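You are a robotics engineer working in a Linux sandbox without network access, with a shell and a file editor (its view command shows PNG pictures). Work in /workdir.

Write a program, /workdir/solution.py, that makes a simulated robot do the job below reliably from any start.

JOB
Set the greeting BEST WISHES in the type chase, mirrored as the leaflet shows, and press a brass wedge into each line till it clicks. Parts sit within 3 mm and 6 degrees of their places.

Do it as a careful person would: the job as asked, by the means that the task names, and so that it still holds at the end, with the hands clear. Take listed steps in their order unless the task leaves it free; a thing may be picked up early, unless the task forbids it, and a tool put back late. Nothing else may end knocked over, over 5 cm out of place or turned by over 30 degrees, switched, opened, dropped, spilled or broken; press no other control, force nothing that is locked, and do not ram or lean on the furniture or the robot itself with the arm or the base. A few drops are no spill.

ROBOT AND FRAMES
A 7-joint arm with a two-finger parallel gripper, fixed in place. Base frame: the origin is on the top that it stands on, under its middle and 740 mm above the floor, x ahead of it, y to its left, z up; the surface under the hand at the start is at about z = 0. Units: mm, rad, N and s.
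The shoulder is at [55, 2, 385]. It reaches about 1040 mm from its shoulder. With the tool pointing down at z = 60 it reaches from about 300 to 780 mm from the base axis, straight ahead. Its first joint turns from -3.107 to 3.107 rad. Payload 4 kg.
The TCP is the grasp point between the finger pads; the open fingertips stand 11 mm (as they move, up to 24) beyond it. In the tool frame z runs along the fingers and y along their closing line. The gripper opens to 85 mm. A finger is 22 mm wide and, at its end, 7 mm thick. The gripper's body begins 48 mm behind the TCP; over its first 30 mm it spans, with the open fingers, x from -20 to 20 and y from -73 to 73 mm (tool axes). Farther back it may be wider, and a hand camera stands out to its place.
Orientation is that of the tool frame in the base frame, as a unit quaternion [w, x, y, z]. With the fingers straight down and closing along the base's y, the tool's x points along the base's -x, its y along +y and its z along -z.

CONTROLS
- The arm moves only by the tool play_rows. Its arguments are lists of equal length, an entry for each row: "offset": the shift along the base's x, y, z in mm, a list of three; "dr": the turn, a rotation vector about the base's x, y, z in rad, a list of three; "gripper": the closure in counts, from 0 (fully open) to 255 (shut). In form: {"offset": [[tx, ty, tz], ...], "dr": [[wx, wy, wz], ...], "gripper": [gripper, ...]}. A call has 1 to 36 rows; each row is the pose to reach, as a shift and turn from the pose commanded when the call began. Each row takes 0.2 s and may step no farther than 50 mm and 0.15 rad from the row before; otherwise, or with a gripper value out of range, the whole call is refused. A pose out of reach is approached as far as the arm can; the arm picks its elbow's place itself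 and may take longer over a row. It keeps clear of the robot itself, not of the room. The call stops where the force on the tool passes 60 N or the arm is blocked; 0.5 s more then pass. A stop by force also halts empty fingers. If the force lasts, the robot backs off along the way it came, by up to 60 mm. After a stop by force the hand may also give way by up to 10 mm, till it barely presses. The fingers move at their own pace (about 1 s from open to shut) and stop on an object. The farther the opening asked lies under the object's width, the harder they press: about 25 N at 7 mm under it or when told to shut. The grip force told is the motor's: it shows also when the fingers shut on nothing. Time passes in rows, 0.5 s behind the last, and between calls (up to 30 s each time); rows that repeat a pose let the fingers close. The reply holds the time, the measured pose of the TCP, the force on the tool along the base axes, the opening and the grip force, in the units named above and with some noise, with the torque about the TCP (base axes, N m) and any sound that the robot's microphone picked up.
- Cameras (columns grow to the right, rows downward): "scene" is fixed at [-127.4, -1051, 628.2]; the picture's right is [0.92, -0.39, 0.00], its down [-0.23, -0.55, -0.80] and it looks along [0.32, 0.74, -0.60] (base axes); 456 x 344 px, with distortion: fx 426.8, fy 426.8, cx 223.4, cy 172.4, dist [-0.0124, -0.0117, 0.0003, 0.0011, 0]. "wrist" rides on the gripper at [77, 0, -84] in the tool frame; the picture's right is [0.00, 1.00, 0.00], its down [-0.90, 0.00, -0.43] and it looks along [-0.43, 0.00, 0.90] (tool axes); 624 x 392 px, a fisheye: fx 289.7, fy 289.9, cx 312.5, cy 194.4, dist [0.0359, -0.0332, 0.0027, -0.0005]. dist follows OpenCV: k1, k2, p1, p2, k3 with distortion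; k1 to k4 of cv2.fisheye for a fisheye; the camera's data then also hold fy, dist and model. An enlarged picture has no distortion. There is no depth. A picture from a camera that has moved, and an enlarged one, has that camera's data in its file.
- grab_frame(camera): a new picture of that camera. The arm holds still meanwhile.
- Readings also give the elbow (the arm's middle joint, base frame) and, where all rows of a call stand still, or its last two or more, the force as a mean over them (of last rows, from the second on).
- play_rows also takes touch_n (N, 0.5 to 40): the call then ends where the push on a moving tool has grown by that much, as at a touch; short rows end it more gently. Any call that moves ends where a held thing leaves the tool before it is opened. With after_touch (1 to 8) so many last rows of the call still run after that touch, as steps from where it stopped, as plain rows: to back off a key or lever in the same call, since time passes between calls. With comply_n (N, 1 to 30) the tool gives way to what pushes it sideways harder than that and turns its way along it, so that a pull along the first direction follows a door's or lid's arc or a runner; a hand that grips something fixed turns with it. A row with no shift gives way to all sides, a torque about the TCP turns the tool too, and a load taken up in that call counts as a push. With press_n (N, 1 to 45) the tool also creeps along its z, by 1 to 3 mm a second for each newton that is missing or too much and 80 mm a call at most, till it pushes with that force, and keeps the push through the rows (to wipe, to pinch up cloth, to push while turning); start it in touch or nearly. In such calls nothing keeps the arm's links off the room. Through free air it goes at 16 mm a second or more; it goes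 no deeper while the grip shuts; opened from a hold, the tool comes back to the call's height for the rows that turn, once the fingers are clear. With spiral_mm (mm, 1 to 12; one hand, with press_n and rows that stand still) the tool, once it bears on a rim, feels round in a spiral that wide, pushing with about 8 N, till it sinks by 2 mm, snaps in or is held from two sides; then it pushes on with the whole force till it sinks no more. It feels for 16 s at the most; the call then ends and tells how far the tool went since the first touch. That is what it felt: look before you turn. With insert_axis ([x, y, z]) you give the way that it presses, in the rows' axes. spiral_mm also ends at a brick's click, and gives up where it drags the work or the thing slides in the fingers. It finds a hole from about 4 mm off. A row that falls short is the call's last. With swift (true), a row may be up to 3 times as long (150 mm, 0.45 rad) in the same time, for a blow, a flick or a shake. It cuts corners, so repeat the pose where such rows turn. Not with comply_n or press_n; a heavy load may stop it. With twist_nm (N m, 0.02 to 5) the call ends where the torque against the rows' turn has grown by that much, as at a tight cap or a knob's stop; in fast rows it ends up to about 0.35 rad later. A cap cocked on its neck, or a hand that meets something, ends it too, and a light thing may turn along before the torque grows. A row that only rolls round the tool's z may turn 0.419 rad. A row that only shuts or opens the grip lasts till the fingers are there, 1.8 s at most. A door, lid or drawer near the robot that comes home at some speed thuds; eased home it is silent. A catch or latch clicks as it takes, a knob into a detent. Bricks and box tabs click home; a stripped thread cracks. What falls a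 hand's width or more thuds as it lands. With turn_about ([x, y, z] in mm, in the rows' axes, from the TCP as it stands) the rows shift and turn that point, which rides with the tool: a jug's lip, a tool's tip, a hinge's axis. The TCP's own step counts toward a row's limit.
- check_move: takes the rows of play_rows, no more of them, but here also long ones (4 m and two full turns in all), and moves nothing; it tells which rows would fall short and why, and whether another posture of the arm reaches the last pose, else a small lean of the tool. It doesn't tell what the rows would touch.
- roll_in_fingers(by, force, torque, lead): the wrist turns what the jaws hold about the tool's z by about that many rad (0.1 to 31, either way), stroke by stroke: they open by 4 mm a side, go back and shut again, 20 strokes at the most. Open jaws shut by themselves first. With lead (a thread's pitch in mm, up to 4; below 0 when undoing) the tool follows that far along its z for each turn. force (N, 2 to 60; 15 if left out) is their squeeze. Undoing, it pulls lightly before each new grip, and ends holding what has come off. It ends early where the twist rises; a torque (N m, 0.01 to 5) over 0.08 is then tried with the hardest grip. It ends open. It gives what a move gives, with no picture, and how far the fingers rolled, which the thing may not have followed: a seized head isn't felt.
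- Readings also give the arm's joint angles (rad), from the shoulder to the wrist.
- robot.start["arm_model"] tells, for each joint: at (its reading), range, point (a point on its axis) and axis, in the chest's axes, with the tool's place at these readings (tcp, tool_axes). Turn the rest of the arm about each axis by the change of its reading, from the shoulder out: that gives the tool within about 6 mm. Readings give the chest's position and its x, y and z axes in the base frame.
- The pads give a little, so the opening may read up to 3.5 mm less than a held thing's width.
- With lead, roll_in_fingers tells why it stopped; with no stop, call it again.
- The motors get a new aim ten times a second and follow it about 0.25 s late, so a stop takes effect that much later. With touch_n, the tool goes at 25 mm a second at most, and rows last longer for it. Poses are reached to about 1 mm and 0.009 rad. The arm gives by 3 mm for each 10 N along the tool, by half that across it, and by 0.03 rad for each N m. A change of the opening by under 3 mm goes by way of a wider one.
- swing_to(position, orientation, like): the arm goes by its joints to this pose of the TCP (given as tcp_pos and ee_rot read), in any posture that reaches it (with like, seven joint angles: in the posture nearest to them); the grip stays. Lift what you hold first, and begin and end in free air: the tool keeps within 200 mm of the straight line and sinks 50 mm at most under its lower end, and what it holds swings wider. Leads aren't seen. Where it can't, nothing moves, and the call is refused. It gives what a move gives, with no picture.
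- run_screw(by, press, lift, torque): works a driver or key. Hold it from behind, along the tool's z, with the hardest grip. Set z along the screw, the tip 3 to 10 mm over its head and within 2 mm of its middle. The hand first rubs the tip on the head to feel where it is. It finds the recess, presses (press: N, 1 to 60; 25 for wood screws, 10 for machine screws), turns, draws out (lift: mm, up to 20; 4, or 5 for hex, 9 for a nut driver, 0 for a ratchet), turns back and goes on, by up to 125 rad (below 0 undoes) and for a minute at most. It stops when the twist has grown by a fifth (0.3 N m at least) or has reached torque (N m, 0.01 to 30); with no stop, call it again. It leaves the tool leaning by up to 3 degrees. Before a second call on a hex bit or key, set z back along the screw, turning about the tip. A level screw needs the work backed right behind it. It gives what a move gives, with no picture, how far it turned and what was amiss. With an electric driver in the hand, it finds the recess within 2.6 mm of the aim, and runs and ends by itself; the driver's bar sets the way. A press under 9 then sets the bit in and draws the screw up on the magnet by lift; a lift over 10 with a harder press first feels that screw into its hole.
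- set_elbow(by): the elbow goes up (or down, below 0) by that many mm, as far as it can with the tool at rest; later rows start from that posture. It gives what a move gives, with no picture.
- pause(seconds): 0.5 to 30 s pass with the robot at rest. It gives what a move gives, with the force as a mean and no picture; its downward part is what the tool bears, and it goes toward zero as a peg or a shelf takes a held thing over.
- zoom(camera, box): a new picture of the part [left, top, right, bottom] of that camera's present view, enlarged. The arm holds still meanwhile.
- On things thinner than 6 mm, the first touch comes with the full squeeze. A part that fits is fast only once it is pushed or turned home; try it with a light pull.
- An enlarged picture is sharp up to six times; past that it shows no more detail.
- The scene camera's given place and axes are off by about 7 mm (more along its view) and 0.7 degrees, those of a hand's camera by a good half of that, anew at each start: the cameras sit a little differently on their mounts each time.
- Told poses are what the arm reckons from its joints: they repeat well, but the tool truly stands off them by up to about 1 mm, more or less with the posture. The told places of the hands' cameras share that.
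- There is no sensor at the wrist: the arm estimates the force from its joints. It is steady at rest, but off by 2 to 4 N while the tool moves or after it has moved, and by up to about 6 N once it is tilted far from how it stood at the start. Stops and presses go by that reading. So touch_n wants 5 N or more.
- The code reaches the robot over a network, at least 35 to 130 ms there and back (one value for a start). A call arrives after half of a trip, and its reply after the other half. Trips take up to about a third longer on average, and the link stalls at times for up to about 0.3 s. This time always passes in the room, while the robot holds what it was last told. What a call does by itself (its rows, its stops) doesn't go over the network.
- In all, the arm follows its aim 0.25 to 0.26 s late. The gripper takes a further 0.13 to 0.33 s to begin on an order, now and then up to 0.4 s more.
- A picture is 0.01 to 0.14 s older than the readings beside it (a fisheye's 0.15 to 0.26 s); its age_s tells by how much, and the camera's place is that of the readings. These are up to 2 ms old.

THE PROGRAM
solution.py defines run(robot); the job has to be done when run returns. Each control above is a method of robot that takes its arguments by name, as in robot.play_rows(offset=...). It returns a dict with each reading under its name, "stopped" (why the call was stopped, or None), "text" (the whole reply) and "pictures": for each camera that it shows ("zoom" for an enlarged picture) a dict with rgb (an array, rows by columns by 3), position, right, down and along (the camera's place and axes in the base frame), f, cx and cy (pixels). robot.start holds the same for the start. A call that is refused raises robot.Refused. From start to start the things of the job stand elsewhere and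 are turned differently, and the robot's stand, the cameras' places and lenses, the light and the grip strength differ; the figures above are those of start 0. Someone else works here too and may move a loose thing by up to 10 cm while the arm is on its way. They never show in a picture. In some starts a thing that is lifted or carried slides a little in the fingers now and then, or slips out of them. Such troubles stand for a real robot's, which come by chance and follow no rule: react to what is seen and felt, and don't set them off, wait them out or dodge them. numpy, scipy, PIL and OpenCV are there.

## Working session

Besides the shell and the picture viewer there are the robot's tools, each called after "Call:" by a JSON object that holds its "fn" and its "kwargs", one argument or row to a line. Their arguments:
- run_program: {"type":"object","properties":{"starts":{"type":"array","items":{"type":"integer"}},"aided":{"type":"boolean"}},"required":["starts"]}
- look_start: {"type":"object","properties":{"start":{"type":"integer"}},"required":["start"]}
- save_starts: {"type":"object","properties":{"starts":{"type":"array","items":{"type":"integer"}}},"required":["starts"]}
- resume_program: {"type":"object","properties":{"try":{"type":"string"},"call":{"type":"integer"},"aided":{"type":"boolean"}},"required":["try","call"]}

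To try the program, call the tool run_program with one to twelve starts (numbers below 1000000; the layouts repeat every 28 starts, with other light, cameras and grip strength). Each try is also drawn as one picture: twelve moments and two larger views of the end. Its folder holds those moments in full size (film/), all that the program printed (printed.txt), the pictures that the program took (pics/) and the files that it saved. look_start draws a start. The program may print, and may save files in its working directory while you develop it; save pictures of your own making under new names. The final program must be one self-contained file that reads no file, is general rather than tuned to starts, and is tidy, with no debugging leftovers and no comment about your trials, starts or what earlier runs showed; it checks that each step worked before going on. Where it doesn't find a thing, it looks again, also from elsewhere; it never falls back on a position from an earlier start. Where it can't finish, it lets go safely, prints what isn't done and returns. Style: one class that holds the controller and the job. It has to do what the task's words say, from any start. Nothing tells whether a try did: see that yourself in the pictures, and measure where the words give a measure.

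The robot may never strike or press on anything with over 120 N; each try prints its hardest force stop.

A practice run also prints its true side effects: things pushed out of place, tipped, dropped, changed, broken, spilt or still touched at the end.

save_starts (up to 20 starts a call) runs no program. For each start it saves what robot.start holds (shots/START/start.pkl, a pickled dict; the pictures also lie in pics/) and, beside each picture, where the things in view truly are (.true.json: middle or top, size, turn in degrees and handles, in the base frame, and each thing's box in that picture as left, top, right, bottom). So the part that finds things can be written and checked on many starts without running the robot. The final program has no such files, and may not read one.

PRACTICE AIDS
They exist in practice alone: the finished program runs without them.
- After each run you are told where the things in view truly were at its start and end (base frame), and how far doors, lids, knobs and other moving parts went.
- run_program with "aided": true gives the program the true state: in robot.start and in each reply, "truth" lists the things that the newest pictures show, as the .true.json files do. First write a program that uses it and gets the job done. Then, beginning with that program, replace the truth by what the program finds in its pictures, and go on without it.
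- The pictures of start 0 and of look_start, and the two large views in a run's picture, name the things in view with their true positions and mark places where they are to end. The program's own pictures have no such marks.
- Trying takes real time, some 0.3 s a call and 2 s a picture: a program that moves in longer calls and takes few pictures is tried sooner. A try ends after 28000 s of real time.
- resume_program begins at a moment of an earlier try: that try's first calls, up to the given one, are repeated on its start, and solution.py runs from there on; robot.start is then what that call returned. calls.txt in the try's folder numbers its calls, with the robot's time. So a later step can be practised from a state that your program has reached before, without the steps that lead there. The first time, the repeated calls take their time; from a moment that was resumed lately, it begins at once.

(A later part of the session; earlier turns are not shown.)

Call:
{"fn": "run_program", "kwargs": {
  "starts": [200,201,202,203,204,205,206,207,208,209,210,211]
}}

```text
start 200: the program ran to its end; ended at 569 s after 459 calls; force stops 0; side effects: none; picture: runs/034_start200/film.png
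truly, at the start (base frame, mm): type chase middle [393.0, -206.0, 10.0], turned -52.0 degrees; flower block middle [369.0, 49.0, 16.0], turned 85.0 degrees; letter b block middle [736.0, -328.0, 12.0], turned -2.0 degrees; letter e block middle [529.0, 26.0, 12.0], turned 80.0 degrees; letter s block middle [546.0, -97.0, 12.0], turned 129.0 degrees; letter t block middle [294.0, -103.0, 12.0], turned -122.0 degrees; flower block middle [917.0, -152.0, 12.0], turned 39.0 degrees; letter w block middle [515.0, -52.0, 12.0], turned -66.0 degrees; letter i block middle [625.0, -82.0, 12.0], turned 13.0 degrees; letter s block middle [428.0, -76.0, 12.0], turned -45.0 degrees; letter h block middle [209.0, 131.0, 12.0], turned 89.0 degrees; letter e block middle [506.0, -126.0, 12.0], turned 173.0 degrees; letter s block middle [454.0, 11.0, 12.0], turned -29.0 degrees; brass wedge middle [473.0, 270.0, 11.0], turned -91.0 degrees; brass wedge middle [573.0, -348.0, 11.0], turned 77.0 degrees; cream type tray middle [366.0, 98.0, 6.0], turned -45.0 degrees
truly, at the end (base frame, mm): type chase middle [393.0, -206.0, 10.0], turned -52.0 degrees; flower block middle [444.0, -235.0, 22.0], turned -52.0 degrees; letter b block middle [432.0, -219.0, 22.0], turned -52.0 degrees; letter e block middle [361.0, -201.0, 22.0], turned -52.0 degrees; letter s block middle [411.0, -192.0, 22.0], turned -52.0 degrees; letter t block middle [400.0, -177.0, 22.0], turned -52.0 degrees; flower block middle [387.0, -161.0, 22.0], turned -52.0 degrees; letter w block middle [406.0, -259.0, 22.0], turned -52.0 degrees; letter i block middle [394.0, -242.0, 22.0], turned -52.0 degrees; letter s block middle [385.0, -231.0, 22.0], turned -52.0 degrees; letter h block middle [373.0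, -216.0, 22.0], turned -52.0 degrees; letter e block middle [421.0, -205.0, 22.0], turned -52.0 degrees; letter s block middle [350.0, -187.0, 22.0], turned -52.0 degrees; brass wedge middle [341.0, -174.0, 21.0], turned -52.0 degrees; brass wedge middle [376.0, -147.0, 21.0], turned 128.0 degrees; letter r block middle [626.0, -205.0, 16.0], turned -37.0 degrees
Setback: the fingers did not get hold of the B
Setback: the B is not where it was
Both lines are set and their wedges have clicked.

start 201: the program ran to its end; ended at 498 s after 399 calls; force stops 0; side effects: none; picture: runs/034_start201/film.png
truly, at the start (base frame, mm): type chase middle [501.0, -139.0, 10.0], turned 145.0 degrees; flower block middle [487.0, 86.0, 16.0], turned 49.0 degrees; letter b block middle [688.0, -454.0, 12.0], turned -95.0 degrees; letter e block middle [341.0, 112.0, 16.0], turned 130.0 degrees; letter s block middle [620.0, -269.0, 16.0], turned -54.0 degrees; letter t block middle [358.0, -191.0, 12.0], turned 164.0 degrees; flower block middle [671.0, -312.0, 16.0], turned -29.0 degrees; letter w block middle [660.0, -43.0, 12.0], turned -46.0 degrees; letter i block middle [614.0, -108.0, 12.0], turned -79.0 degrees; letter s block middle [711.0, -188.0, 16.0], turned -113.0 degrees; letter h block middle [399.0, 26.0, 16.0], turned 151.0 degrees; letter e block middle [758.0, -209.0, 16.0], turned -85.0 degrees; letter s block middle [409.0, 279.0, 12.0], turned 22.0 degrees; brass wedge middle [490.0, 226.0, 11.0], turned -1.0 degrees; brass wedge middle [539.0, -465.0, 11.0], turned 141.0 degrees; greeting leaflet middle [744.0, 73.0, 133.0], turned -45.0 degrees
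truly, at the end (base frame, mm): type chase middle [502.0, -139.0, 10.0], turned 145.0 degrees; flower block middle [445.0, -126.0, 22.0], turned -35.0 degrees; letter b block middle [461.0, -137.0, 22.0], turned 145.0 degrees; letter e block middle [476.0, -148.0, 22.0], turned 145.0 degrees; letter s block middle [489.0, -157.0, 22.0], turned 145.0 degrees; letter t block middle [505.0, -168.0, 22.0], turned 145.0 degrees; flower block middle [521.0, -180.0, 22.0], turned -35.0 degrees; letter w block middle [474.0, -91.0, 22.0], turned 145.0 degrees; letter i block middle [490.0, -104.0, 22.0], turned 145.0 degrees; letter s block middle [502.0, -111.0, 22.0], turned 145.0 degrees; letter h block middle [518.0, -122.0, 22.0], turned 145.0 degrees; letter e block middle [534.0, -134.0, 22.0], turned 145.0 degrees; letter s block middle [548.0, -144.0, 22.0], turned 145.0 degrees; brass wedge middle [561.0, -153.0, 21.0], turned 145.0 degrees; brass wedge middle [535.0, -190.0, 21.0], turned 145.0 degrees; cream type tray middle [395.0, 57.0, 6.0], turned -43.0 degrees
Both lines are set and their wedges have clicked.

start 202: the program ran to its end; ended at 478 s after 402 calls; force stops 0; side effects: none; picture: runs/034_start202/film.png
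truly, at the start (base frame, mm): type chase middle [449.0, -215.0, 10.0], turned -53.0 degrees; flower block middle [419.0, -348.0, 12.0], turned -77.0 degrees; letter b block middle [562.0, -519.0, 12.0], turned -68.0 degrees; letter e block middle [237.0, -304.0, 12.0], turned 109.0 degrees; letter s block middle [407.0, -446.0, 12.0], turned -60.0 degrees; letter t block middle [303.0, -225.0, 12.0], turned 4.0 degrees; flower block middle [519.0, -115.0, 12.0], turned -105.0 degrees; letter w block middle [342.0, 161.0, 12.0], turned -46.0 degrees; letter i block middle [735.0, -337.0, 16.0], turned 141.0 degrees; letter s block middle [394.0, -296.0, 12.0], turned 169.0 degrees; letter h block middle [337.0, 4.0, 16.0], turned 142.0 degrees; letter e block middle [555.0, -150.0, 12.0], turned 19.0 degrees; letter s block middle [303.0, -331.0, 12.0], turned 10.0 degrees; brass wedge middle [284.0, 36.0, 15.0], turned 133.0 degrees; brass wedge middle [617.0, -237.0, 15.0], turned -7.0 degrees; letter r block middle [556.0, -346.0, 16.0], turned -37.0 degrees
truly, at the end (base frame, mm): type chase middle [449.0, -215.0, 10.0], turned -53.0 degrees; flower block middle [500.0, -245.0, 22.0], turned -53.0 degrees; letter b block middle [488.0, -229.0, 22.0], turned -53.0 degrees; letter e block middle [417.0, -209.0, 22.0], turned -53.0 degrees; letter s block middle [467.0, -201.0, 22.0], turned -53.0 degrees; letter t block middle [456.0, -186.0, 22.0], turned -53.0 degrees; flower block middle [444.0, -170.0, 22.0], turned -53.0 degrees; letter w block middle [461.0, -268.0, 22.0], turned -53.0 degrees; letter i block middle [448.0, -252.0, 22.0], turned 127.0 degrees; letter s block middle [440.0, -241.0, 22.0], turned -53.0 degrees; letter h block middle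 [429.0, -225.0, 22.0], turned -53.0 degrees; letter e block middle [477.0, -215.0, 22.0], turned -53.0 degrees; letter s block middle [407.0, -195.0, 22.0], turned -53.0 degrees; brass wedge middle [397.0, -182.0, 21.0], turned 127.0 degrees; brass wedge middle [433.0, -156.0, 21.0], turned -53.0 degrees; cream type tray middle [296.0, -44.0, 6.0], turned -45.0 degrees
Both lines are set and their wedges have clicked.

start 203: the program ran to its end; ended at 633 s after 490 calls; force stops 0; side effects: none; picture: runs/034_start203/film.png
truly, at the start (base frame, mm): type chase middle [100.0, -446.0, 10.0], turned 18.0 degrees; flower block middle [374.0, -194.0, 16.0], turned -63.0 degrees; letter b block middle [450.0, -707.0, 12.0], turned 137.0 degrees; letter e block middle [319.0, -379.0, 12.0], turned -32.0 degrees; letter s block middle [118.0, -663.0, 12.0], turned 89.0 degrees; letter t block middle [298.0, -119.0, 12.0], turned 1.0 degrees; flower block middle [355.0, -535.0, 12.0], turned 24.0 degrees; letter w block middle [240.0, -492.0, 12.0], turned -167.0 degrees; letter i block middle [299.0, -603.0, 16.0], turned 1.0 degrees; letter s block middle [180.0, -661.0, 16.0], turned -70.0 degrees; letter h block middle [398.0, -71.0, 12.0], turned 72.0 degrees; letter e block middle [281.0, -543.0, 12.0], turned -48.0 degrees; letter s block middle [331.0, -439.0, 12.0], turned -63.0 degrees; brass wedge middle [325.0, -490.0, 11.0], turned -86.0 degrees; brass wedge middle [366.0, -677.0, 15.0], turned 170.0 degrees
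truly, at the end (base frame, mm): type chase middle [100.0, -446.0, 10.0], turned 18.0 degrees; flower block middle [144.0, -408.0, 22.0], turned -162.0 degrees; letter b block middle [126.0, -414.0, 22.0], turned 18.0 degrees; letter e block middle [108.0, -420.0, 22.0], turned 18.0 degrees; letter s block middle [121.0, -463.0, 22.0], turned 18.0 degrees; letter t block middle [75.0, -431.0, 22.0], turned 18.0 degrees; flower block middle [56.0, -437.0, 22.0], turned -161.0 degrees; letter w block middle [154.0, -452.0, 22.0], turned 18.0 degrees; letter i block middle [134.0, -458.0, 22.0], turned -162.0 degrees; letter s block middle [68.0, -480.0, 22.0], turned 18.0 degrees; letter h block middle [103.0, -469.0, 22.0], turned 18.0 degrees; letter e block middle [84.0, -475.0, 22.0], turned 18.0 degrees; letter s block middle [92.0, -425.0, 22.0], turned 18.0 degrees; brass wedge middle [38.0, -443.0, 21.0], turned -162.0 degrees; brass wedge middle [52.0, -485.0, 21.0], turned 18.0 degrees; letter r block middle [248.0, -638.0, 16.0], turned -82.0 degrees
Setback: something lies under the held part
Setback: something lies under the held part
Setback: something lies under the held part
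Setback: something lies under the held part
Setback: there is no clear way
Setback: the B is not where it was
Setback: the B is not where it was
Both lines are set and their wedges have clicked.

start 204: the program ran to its end; ended at 582 s after 458 calls; force stops 0; side effects: none; picture: runs/034_start204/film.png
truly, at the start (base frame, mm): type chase middle [524.0, 170.0, 10.0], turned 46.0 degrees; flower block middle [412.0, 205.0, 12.0], turned 49.0 degrees; letter b block middle [480.0, 15.0, 16.0], turned -130.0 degrees; letter e block middle [407.0, 337.0, 12.0], turned -157.0 degrees; letter s block middle [262.0, 16.0, 16.0], turned -61.0 degrees; letter t block middle [781.0, 260.0, 16.0], turned -41.0 degrees; flower block middle [493.0, -178.0, 12.0], turned 158.0 degrees; letter w block middle [824.0, 438.0, 12.0], turned 12.0 degrees; letter i block middle [294.0, -98.0, 12.0], turned -80.0 degrees; letter s block middle [471.0, 255.0, 12.0], turned -64.0 degrees; letter h block middle [565.0, 31.0, 12.0], turned 72.0 degrees; letter e block middle [348.0, -13.0, 16.0], turned -123.0 degrees; letter s block middle [681.0, 317.0, 16.0], turned -141.0 degrees; brass wedge middle [746.0, 150.0, 11.0], turned -131.0 degrees; brass wedge middle [325.0, 210.0, 11.0], turned 126.0 degrees; letter r block middle [397.0, 48.0, 16.0], turned -128.0 degrees
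truly, at the end (base frame, mm): type chase middle [524.0, 170.0, 10.0], turned 46.0 degrees; flower block middle [546.0, 225.0, 22.0], turned 46.0 degrees; letter b block middle [532.0, 211.0, 22.0], turned 46.0 degrees; letter e block middle [520.0, 197.0, 22.0], turned 46.0 degrees; letter s block middle [512.0, 125.0, 22.0], turned 46.0 degrees; letter t block middle [496.0, 172.0, 22.0], turned 46.0 degrees; flower block middle [481.0, 157.0, 22.0], turned -134.0 degrees; letter w block middle [575.0, 190.0, 22.0], turned 46.0 degrees; letter i block middle [561.0, 175.0, 22.0], turned -134.0 degrees; letter s block middle [508.0, 185.0, 22.0], turned 46.0 degrees; letter h block middle [538.0, 151.0, 22.0], turned 46.0 degrees; letter e block middle [523.0, 137.0, 22.0], turned 46.0 degrees; letter s block middle [551.0, 165.0, 22.0], turned 46.0 degrees; brass wedge middle [501.0, 113.0, 21.0], turned -134.0 degrees; brass wedge middle [468.0, 145.0, 21.0], turned 46.0 degrees; letter r block middle [397.0, 48.0, 16.0], turned -128.0 degrees
Setback: the wedge is not where it was
Both lines are set and their wedges have clicked.

start 205: the program ran to its end; ended at 584 s after 437 calls; force stops 0; side effects: none; picture: runs/034_start205/film.png
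truly, at the start (base frame, mm): type chase middle [380.0, -100.0, 10.0], turned -133.0 degrees; flower block middle [225.0, 247.0, 12.0], turned 60.0 degrees; letter b block middle [476.0, 57.0, 12.0], turned 149.0 degrees; letter e block middle [420.0, 324.0, 12.0], turned -137.0 degrees; letter s block middle [470.0, -374.0, 12.0], turned 70.0 degrees; letter t block middle [450.0, 356.0, 12.0], turned 125.0 degrees; flower block middle [706.0, -89.0, 16.0], turned -96.0 degrees; letter w block middle [339.0, 82.0, 16.0], turned -37.0 degrees; letter i block middle [593.0, -411.0, 12.0], turned 33.0 degrees; letter s block middle [835.0, -34.0, 12.0], turned 137.0 degrees; letter h block middle [437.0, 187.0, 16.0], turned 43.0 degrees; letter e block middle [531.0, 71.0, 12.0], turned -35.0 degrees; letter s block middle [556.0, -14.0, 12.0], turned 86.0 degrees; brass wedge middle [244.0, -45.0, 11.0], turned 91.0 degrees; brass wedge middle [495.0, -309.0, 11.0], turned -70.0 degrees; letter a block middle [280.0, 141.0, 16.0], turned -47.0 degrees
truly, at the end (base frame, mm): type chase middle [380.0, -100.0, 10.0], turned -133.0 degrees; flower block middle [359.0, -155.0, 22.0], turned 47.0 degrees; letter b block middle [373.0, -141.0, 22.0], turned -133.0 degrees; letter e block middle [380.0, -67.0, 22.0], turned -133.0 degrees; letter s block middle [353.0, -96.0, 22.0], turned -133.0 degrees; letter t block middle [409.0, -102.0, 22.0], turned -133.0 degrees; flower block middle [423.0, -87.0, 22.0], turned 47.0 degrees; letter w block middle [330.0, -121.0, 22.0], turned -133.0 degrees; letter i block middle [343.0, -106.0, 22.0], turned -133.0 degrees; letter s block middle [391.0, -55.0, 22.0], turned -133.0 degrees; letter h block middle [366.0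, -82.0, 22.0], turned -133.0 degrees; letter e block middle [385.0, -127.0, 22.0], turned -133.0 degrees; letter s block middle [396.0, -115.0, 22.0], turned -133.0 degrees; brass wedge middle [403.0, -43.0, 21.0], turned 47.0 degrees; brass wedge middle [435.0, -73.0, 21.0], turned 47.0 degrees; letter r block middle [591.0, -170.0, 16.0], turned -37.0 degrees
Both lines are set and their wedges have clicked.

start 206: the program ran to its end; ended at 488 s after 394 calls; force stops 0; side effects: none; picture: runs/034_start206/film.png
truly, at the start (base frame, mm): type chase middle [357.0, 306.0, 10.0], turned 2.0 degrees; flower block middle [109.0, 314.0, 16.0], turned -62.0 degrees; letter b block middle [378.0, 153.0, 12.0], turned 176.0 degrees; letter e block middle [111.0, 499.0, 12.0], turned 22.0 degrees; letter s block middle [621.0, 474.0, 12.0], turned -7.0 degrees; letter t block middle [333.0, 213.0, 12.0], turned -98.0 degrees; flower block middle [301.0, 422.0, 12.0], turned 79.0 degrees; letter w block middle [378.0, 400.0, 12.0], turned -122.0 degrees; letter i block middle [455.0, 168.0, 12.0], turned -131.0 degrees; letter s block middle [714.0, 284.0, 12.0], turned -103.0 degrees; letter h block middle [-2.0, 464.0, 12.0], turned 6.0 degrees; letter e block middle [514.0, 377.0, 16.0], turned 68.0 degrees; letter s block middle [444.0, 409.0, 12.0], turned -112.0 degrees; brass wedge middle [382.0, 207.0, 11.0], turned 44.0 degrees; brass wedge middle [494.0, 91.0, 11.0], turned -11.0 degrees; letter r block middle [538.0, 298.0, 16.0], turned 8.0 degrees
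truly, at the end (base frame, mm): type chase middle [357.0, 306.0, 10.0], turned 2.0 degrees; flower block middle [317.0, 326.0, 22.0], turned -178.0 degrees; letter b block middle [391.0, 330.0, 22.0], turned 2.0 degrees; letter e block middle [334.0, 282.0, 22.0], turned 2.0 degrees; letter s block middle [317.0, 281.0, 22.0], turned 2.0 degrees; letter t block middle [337.0, 327.0, 22.0], turned 2.0 degrees; flower block middle [410.0, 330.0, 22.0], turned 2.0 degrees; letter w block middle [407.0, 286.0, 22.0], turned 2.0 degrees; letter i block middle [387.0, 284.0, 22.0], turned 2.0 degrees; letter s block middle [373.0, 284.0, 22.0], turned 2.0 degrees; letter h block middle [354.0, 283.0, 22.0], turned 2.0 degrees; letter e block middle [372.0, 328.0, 22.0], turned 2.0 degrees; letter s block middle [356.0, 328.0, 22.0], turned 2.0 degrees; brass wedge middle [301.0, 281.0, 21.0], turned 3.0 degrees; brass wedge middle [299.0, 326.0, 21.0], turned 2.0 degrees; cream type tray middle [130.0, 288.0, 6.0], turned 8.0 degrees
Both lines are set and their wedges have clicked.

start 207: the program ran to its end; ended at 790 s after 701 calls; force stops 0; side effects: none; picture: runs/034_start207/film.png
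truly, at the start (base frame, mm): type chase middle [227.0, -466.0, 10.0], turned -82.0 degrees; flower block middle [225.0, -177.0, 16.0], turned 29.0 degrees; letter b block middle [109.0, -752.0, 16.0], turned 31.0 degrees; letter e block middle [78.0, -440.0, 12.0], turned 129.0 degrees; letter s block middle [241.0, -663.0, 16.0], turned 138.0 degrees; letter t block middle [345.0, -187.0, 12.0], turned -140.0 degrees; flower block middle [124.0, -479.0, 12.0], turned -50.0 degrees; letter w block middle [225.0, -312.0, 16.0], turned 117.0 degrees; letter i block middle [26.0, -674.0, 16.0], turned 13.0 degrees; letter s block middle [-5.0, -478.0, 12.0], turned 18.0 degrees; letter h block middle [251.0, -92.0, 12.0], turned 141.0 degrees; letter e block middle [432.0, -717.0, 12.0], turned 43.0 degrees; letter s block middle [121.0, -431.0, 12.0], turned 17.0 degrees; brass wedge middle [142.0, -242.0, 15.0], turned -118.0 degrees; brass wedge middle [-37.0, -424.0, 11.0], turned 153.0 degrees; letter r block middle [99.0, -666.0, 16.0], turned -78.0 degrees
truly, at the end (base frame, mm): type chase middle [227.0, -466.0, 10.0], turned -82.0 degrees; flower block middle [244.0, -425.0, 22.0], turned 97.0 degrees; letter b block middle [254.0, -498.0, 22.0], turned -82.0 degrees; letter e block middle [251.0, -480.0, 22.0], turned -82.0 degrees; letter s block middle [241.0, -663.0, 16.0], turned 138.0 degrees; letter t block middle [247.0, -445.0, 22.0], turned -82.0 degrees; flower block middle [256.0, -517.0, 22.0], turned -82.0 degrees; letter w block middle [212.0, -519.0, 22.0], turned -82.0 degrees; letter i block middle [209.0, -498.0, 22.0], turned 98.0 degrees; letter s block middle [207.0, -484.0, 22.0], turned -82.0 degrees; letter h block middle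 [381.0, -120.0, 12.0], turned -15.0 degrees; letter e block middle [432.0, -717.0, 12.0], turned 43.0 degrees; letter s block middle [250.0, -463.0, 22.0], turned -82.0 degrees; brass wedge middle [142.0, -242.0, 15.0], turned -118.0 degrees; brass wedge middle [242.0, -407.0, 21.0], turned 98.0 degrees; greeting leaflet middle [434.0, -454.0, 133.0], turned -93.0 degrees
Setback: the flower slipped out of the fingers
Setback: there is no clear way
Setback: there is no clear way
Setback: there is no clear way
Setback: there is no clear way
Setback: there is no clear way
Setback: there is no clear way
Setback: there is no clear way
Setback: there is no clear way
Setback: there is no clear way
Setback: there is no clear way
Setback: there is no clear way
Setback: there is no clear way
Setback: there is no clear way
Setback: there is no clear way
Setback: there is no clear way
Setback: there is no clear way
Setback: there is no clear way
Setback: there is no clear way
Setback: there is no clear way
Setback: there is no clear way
Setback: there is no clear way
Setback: there is no clear way
Setback: there is no clear way
Setback: there is no clear way
Setback: there is no clear way
Setback: there is no clear way
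Setback: there is no clear way
Setback: there is no clear way
Setback: there is no clear way
Setback: there is no clear way
Setback: there is no clear way
Setback: there is no clear way
Setback: there is no clear way
Setback: there is no clear way
Setback: there is no clear way
Setback: there is no clear way
Setback: there is no clear way
Setback: there is no clear way
Setback: there is no clear way
Setback: there is no clear way
Setback: there is no clear way
Setback: there is no clear way
Setback: there is no clear way
Setback: there is no clear way
Setback: there is no clear way
Not done: the H in line 2 is not in its place
Not done: the E in line 2 is not in its place
Not done: the S in line 2 is not in its place
Not done: the wedge in line 2 is not in its place

start 208: the program ran to its end; ended at 547 s after 424 calls; force stops 0; side effects: none; picture: runs/034_start208/film.png
truly, at the start (base frame, mm): type chase middle [203.0, -359.0, 10.0], turned 92.0 degrees; flower block middle [257.0, -4.0, 12.0], turned 124.0 degrees; letter b block middle [57.0, -599.0, 12.0], turned -175.0 degrees; letter e block middle [66.0, -308.0, 12.0], turned 36.0 degrees; letter s block middle [404.0, -398.0, 12.0], turned -97.0 degrees; letter t block middle [364.0, -174.0, 16.0], turned -168.0 degrees; flower block middle [402.0, -333.0, 12.0], turned 152.0 degrees; letter w block middle [559.0, -79.0, 12.0], turned -114.0 degrees; letter i block middle [417.0, -706.0, 12.0], turned 171.0 degrees; letter s block middle [343.0, -296.0, 12.0], turned 5.0 degrees; letter h block middle [83.0, -353.0, 12.0], turned 6.0 degrees; letter e block middle [57.0, -406.0, 12.0], turned -100.0 degrees; letter s block middle [343.0, -375.0, 12.0], turned -114.0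 degrees; brass wedge middle [407.0, 6.0, 11.0], turned 114.0 degrees; brass wedge middle [388.0, -650.0, 15.0], turned -92.0 degrees; letter r block middle [248.0, -538.0, 16.0], turned -82.0 degrees
truly, at the end (base frame, mm): type chase middle [203.0, -359.0, 10.0], turned 92.0 degrees; flower block middle [182.0, -398.0, 22.0], turned -88.0 degrees; letter b block middle [179.0, -325.0, 22.0], turned 92.0 degrees; letter e block middle [226.0, -382.0, 22.0], turned 92.0 degrees; letter s block middle [225.0, -343.0, 22.0], turned 92.0 degrees; letter t block middle [181.0, -378.0, 22.0], turned 92.0 degrees; flower block middle [179.0, -305.0, 22.0], turned 92.0 degrees; letter w block middle [224.0, -308.0, 22.0], turned 92.0 degrees; letter i block middle [225.0, -329.0, 22.0], turned 92.0 degrees; letter s block middle [227.0, -399.0, 22.0], turned 92.0 degrees; letter h block middle [225.0, -362.0, 22.0], turned 92.0 degrees; letter e block middle [180.0, -343.0, 22.0], turned 92.0 degrees; letter s block middle [181.0, -360.0, 22.0], turned 92.0 degrees; brass wedge middle [183.0, -417.0, 21.0], turned 92.0 degrees; brass wedge middle [228.0, -415.0, 21.0], turned 92.0 degrees; letter r block middle [248.0, -538.0, 16.0], turned -82.0 degrees
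Setback: the fingers did not get hold of the flower
Setback: the flower is not where it was
Both lines are set and their wedges have clicked.

start 209: the program ran to its end; ended at 566 s after 442 calls; force stops 0; side effects: none; picture: runs/034_start209/film.png
truly, at the start (base frame, mm): type chase middle [475.0, 60.0, 10.0], turned -134.0 degrees; flower block middle [810.0, 205.0, 12.0], turned 86.0 degrees; letter b block middle [253.0, 130.0, 12.0], turned 139.0 degrees; letter e block middle [796.0, 265.0, 12.0], turned 5.0 degrees; letter s block middle [563.0, 20.0, 12.0], turned -22.0 degrees; letter t block middle [358.0, 222.0, 12.0], turned 28.0 degrees; flower block middle [245.0, 180.0, 12.0], turned 108.0 degrees; letter w block middle [415.0, 205.0, 12.0], turned -63.0 degrees; letter i block middle [410.0, -68.0, 16.0], turned 127.0 degrees; letter s block middle [327.0, 117.0, 12.0], turned 179.0 degrees; letter h block middle [665.0, 205.0, 16.0], turned -19.0 degrees; letter e block middle [456.0, -288.0, 12.0], turned -6.0 degrees; letter s block middle [674.0, 384.0, 12.0], turned -67.0 degrees; brass wedge middle [734.0, 189.0, 15.0], turned -2.0 degrees; brass wedge middle [242.0, -170.0, 11.0], turned -98.0 degrees; letter a block middle [636.0, 286.0, 16.0], turned -137.0 degrees
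truly, at the end (base frame, mm): type chase middle [475.0, 60.0, 10.0], turned -134.0 degrees; flower block middle [518.0, 73.0, 22.0], turned 46.0 degrees; letter b block middle [468.0, 19.0, 22.0], turned -134.0 degrees; letter e block middle [476.0, 93.0, 22.0], turned -134.0 degrees; letter s block middle [488.0, 105.0, 22.0], turned -134.0 degrees; letter t block middle [504.0, 58.0, 22.0], turned -134.0 degrees; flower block middle [454.0, 5.0, 22.0], turned 46.0 degrees; letter w block middle [424.0, 40.0, 22.0], turned -134.0 degrees; letter i block middle [439.0, 55.0, 22.0], turned -134.0 degrees; letter s block middle [492.0, 45.0, 22.0], turned -134.0 degrees; letter h block middle [462.0, 79.0, 22.0], turned -134.0 degrees; letter e block middle [480.0, 32.0, 22.0], turned -134.0 degrees; letter s block middle [449.0, 65.0, 22.0], turned -134.0 degrees; brass wedge middle [531.0, 86.0, 21.0], turned -134.0 degrees; brass wedge middle [499.0, 117.0, 21.0], turned -134.0 degrees; letter r block middle [325.0, -26.0, 16.0], turned -127.0 degrees
Both lines are set and their wedges have clicked.

start 210: the program ran to its end; ended at 498 s after 394 calls; force stops 0; side effects: none; picture: runs/034_start210/film.png
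truly, at the start (base frame, mm): type chase middle [245.0, -356.0, 10.0], turned -104.0 degrees; flower block middle [93.0, -267.0, 12.0], turned -18.0 degrees; letter b block middle [195.0, -603.0, 16.0], turned -55.0 degrees; letter e block middle [252.0, -158.0, 16.0], turned -122.0 degrees; letter s block middle [318.0, -572.0, 16.0], turned 114.0 degrees; letter t block middle [80.0, -349.0, 12.0], turned -18.0 degrees; flower block middle [41.0, -505.0, 12.0], turned 59.0 degrees; letter w block middle [388.0, -315.0, 12.0], turned -136.0 degrees; letter i block middle [257.0, -645.0, 16.0], turned 105.0 degrees; letter s block middle [136.0, -386.0, 12.0], turned 38.0 degrees; letter h block middle [445.0, -30.0, 12.0], turned 67.0 degrees; letter e block middle [367.0, -508.0, 16.0], turned -35.0 degrees; letter s block middle [346.0, -6.0, 12.0], turned 133.0 degrees; brass wedge middle [274.0, -14.0, 11.0], turned 79.0 degrees; brass wedge middle [244.0, -696.0, 11.0], turned 128.0 degrees; letter r block middle [248.0, -538.0, 16.0], turned -82.0 degrees
truly, at the end (base frame, mm): type chase middle [245.0, -355.0, 10.0], turned -104.0 degrees; flower block middle [275.0, -323.0, 22.0], turned -104.0 degrees; letter b block middle [258.0, -395.0, 22.0], turned -104.0 degrees; letter e block middle [228.0, -327.0, 22.0], turned -104.0 degrees; letter s block middle [266.0, -361.0, 22.0], turned -104.0 degrees; letter t block middle [271.0, -343.0, 22.0], turned -104.0 degrees; flower block middle [254.0, -414.0, 22.0], turned 76.0 degrees; letter w block middle [211.0, -398.0, 22.0], turned -104.0 degrees; letter i block middle [216.0, -379.0, 22.0], turned 76.0 degrees; letter s block middle [219.0, -365.0, 22.0], turned -104.0 degrees; letter h block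 middle [224.0, -346.0, 22.0], turned -104.0 degrees; letter e block middle [263.0, -377.0, 22.0], turned -104.0 degrees; letter s block middle [232.0, -311.0, 22.0], turned -104.0 degrees; brass wedge middle [237.0, -295.0, 21.0], turned -104.0 degrees; brass wedge middle [280.0, -305.0, 21.0], turned -104.0 degrees; cream type tray middle [278.0, -140.0, 6.0], turned -90.0 degrees
Both lines are set and their wedges have clicked.

start 211: the program ran to its end; ended at 494 s after 417 calls; force stops 0; side effects: none; picture: runs/034_start211/film.png
truly, at the start (base frame, mm): type chase middle [302.0, -464.0, 10.0], turned 97.0 degrees; flower block middle [515.0, -137.0, 12.0], turned -95.0 degrees; letter b block middle [242.0, -797.0, 16.0], turned 0.0 degrees; letter e block middle [276.0, -111.0, 12.0], turned 84.0 degrees; letter s block middle [104.0, -621.0, 12.0], turned 33.0 degrees; letter t block middle [348.0, -70.0, 12.0], turned 88.0 degrees; flower block middle [220.0, -590.0, 12.0], turned -1.0 degrees; letter w block middle [342.0, -207.0, 16.0], turned 42.0 degrees; letter i block middle [441.0, -383.0, 12.0], turned 125.0 degrees; letter s block middle [438.0, -742.0, 16.0], turned 49.0 degrees; letter h block middle [400.0, -558.0, 12.0], turned 29.0 degrees; letter e block middle [445.0, -445.0, 12.0], turned 44.0 degrees; letter s block middle [104.0, -415.0, 12.0], turned 117.0 degrees; brass wedge middle [183.0, -452.0, 11.0], turned 118.0 degrees; brass wedge middle [190.0, -523.0, 11.0], turned 89.0 degrees; letter r block middle [303.0, -679.0, 16.0], turned -79.0 degrees
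truly, at the end (base frame, mm): type chase middle [302.0, -464.0, 10.0], turned 97.0 degrees; flower block middle [273.0, -413.0, 22.0], turned -83.0 degrees; letter b block middle [276.0, -432.0, 22.0], turned 97.0 degrees; letter e block middle [327.0, -485.0, 22.0], turned 97.0 degrees; letter s block middle [322.0, -446.0, 22.0], turned 97.0 degrees; letter t block middle [282.0, -485.0, 22.0], turned 97.0 degrees; flower block middle [284.0, -505.0, 22.0], turned -83.0 degrees; letter w block middle [318.0, -412.0, 22.0], turned 97.0 degrees; letter i block middle [320.0, -432.0, 22.0], turned 97.0 degrees; letter s block middle [329.0, -502.0, 22.0], turned 97.0 degrees; letter h block middle [324.0, -465.0, 22.0], turned 97.0 degrees; letter e block middle [278.0, -450.0, 22.0], turned 97.0 degrees; letter s block middle [280.0, -467.0, 22.0], turned 97.0 degrees; brass wedge middle [331.0, -518.0, 21.0], turned 97.0 degrees; brass wedge middle [286.0, -523.0, 21.0], turned 97.0 degrees; cream type tray middle [328.0, -240.0, 6.0], turned -90.0 degrees
Both lines are set and their wedges have clicked.
```

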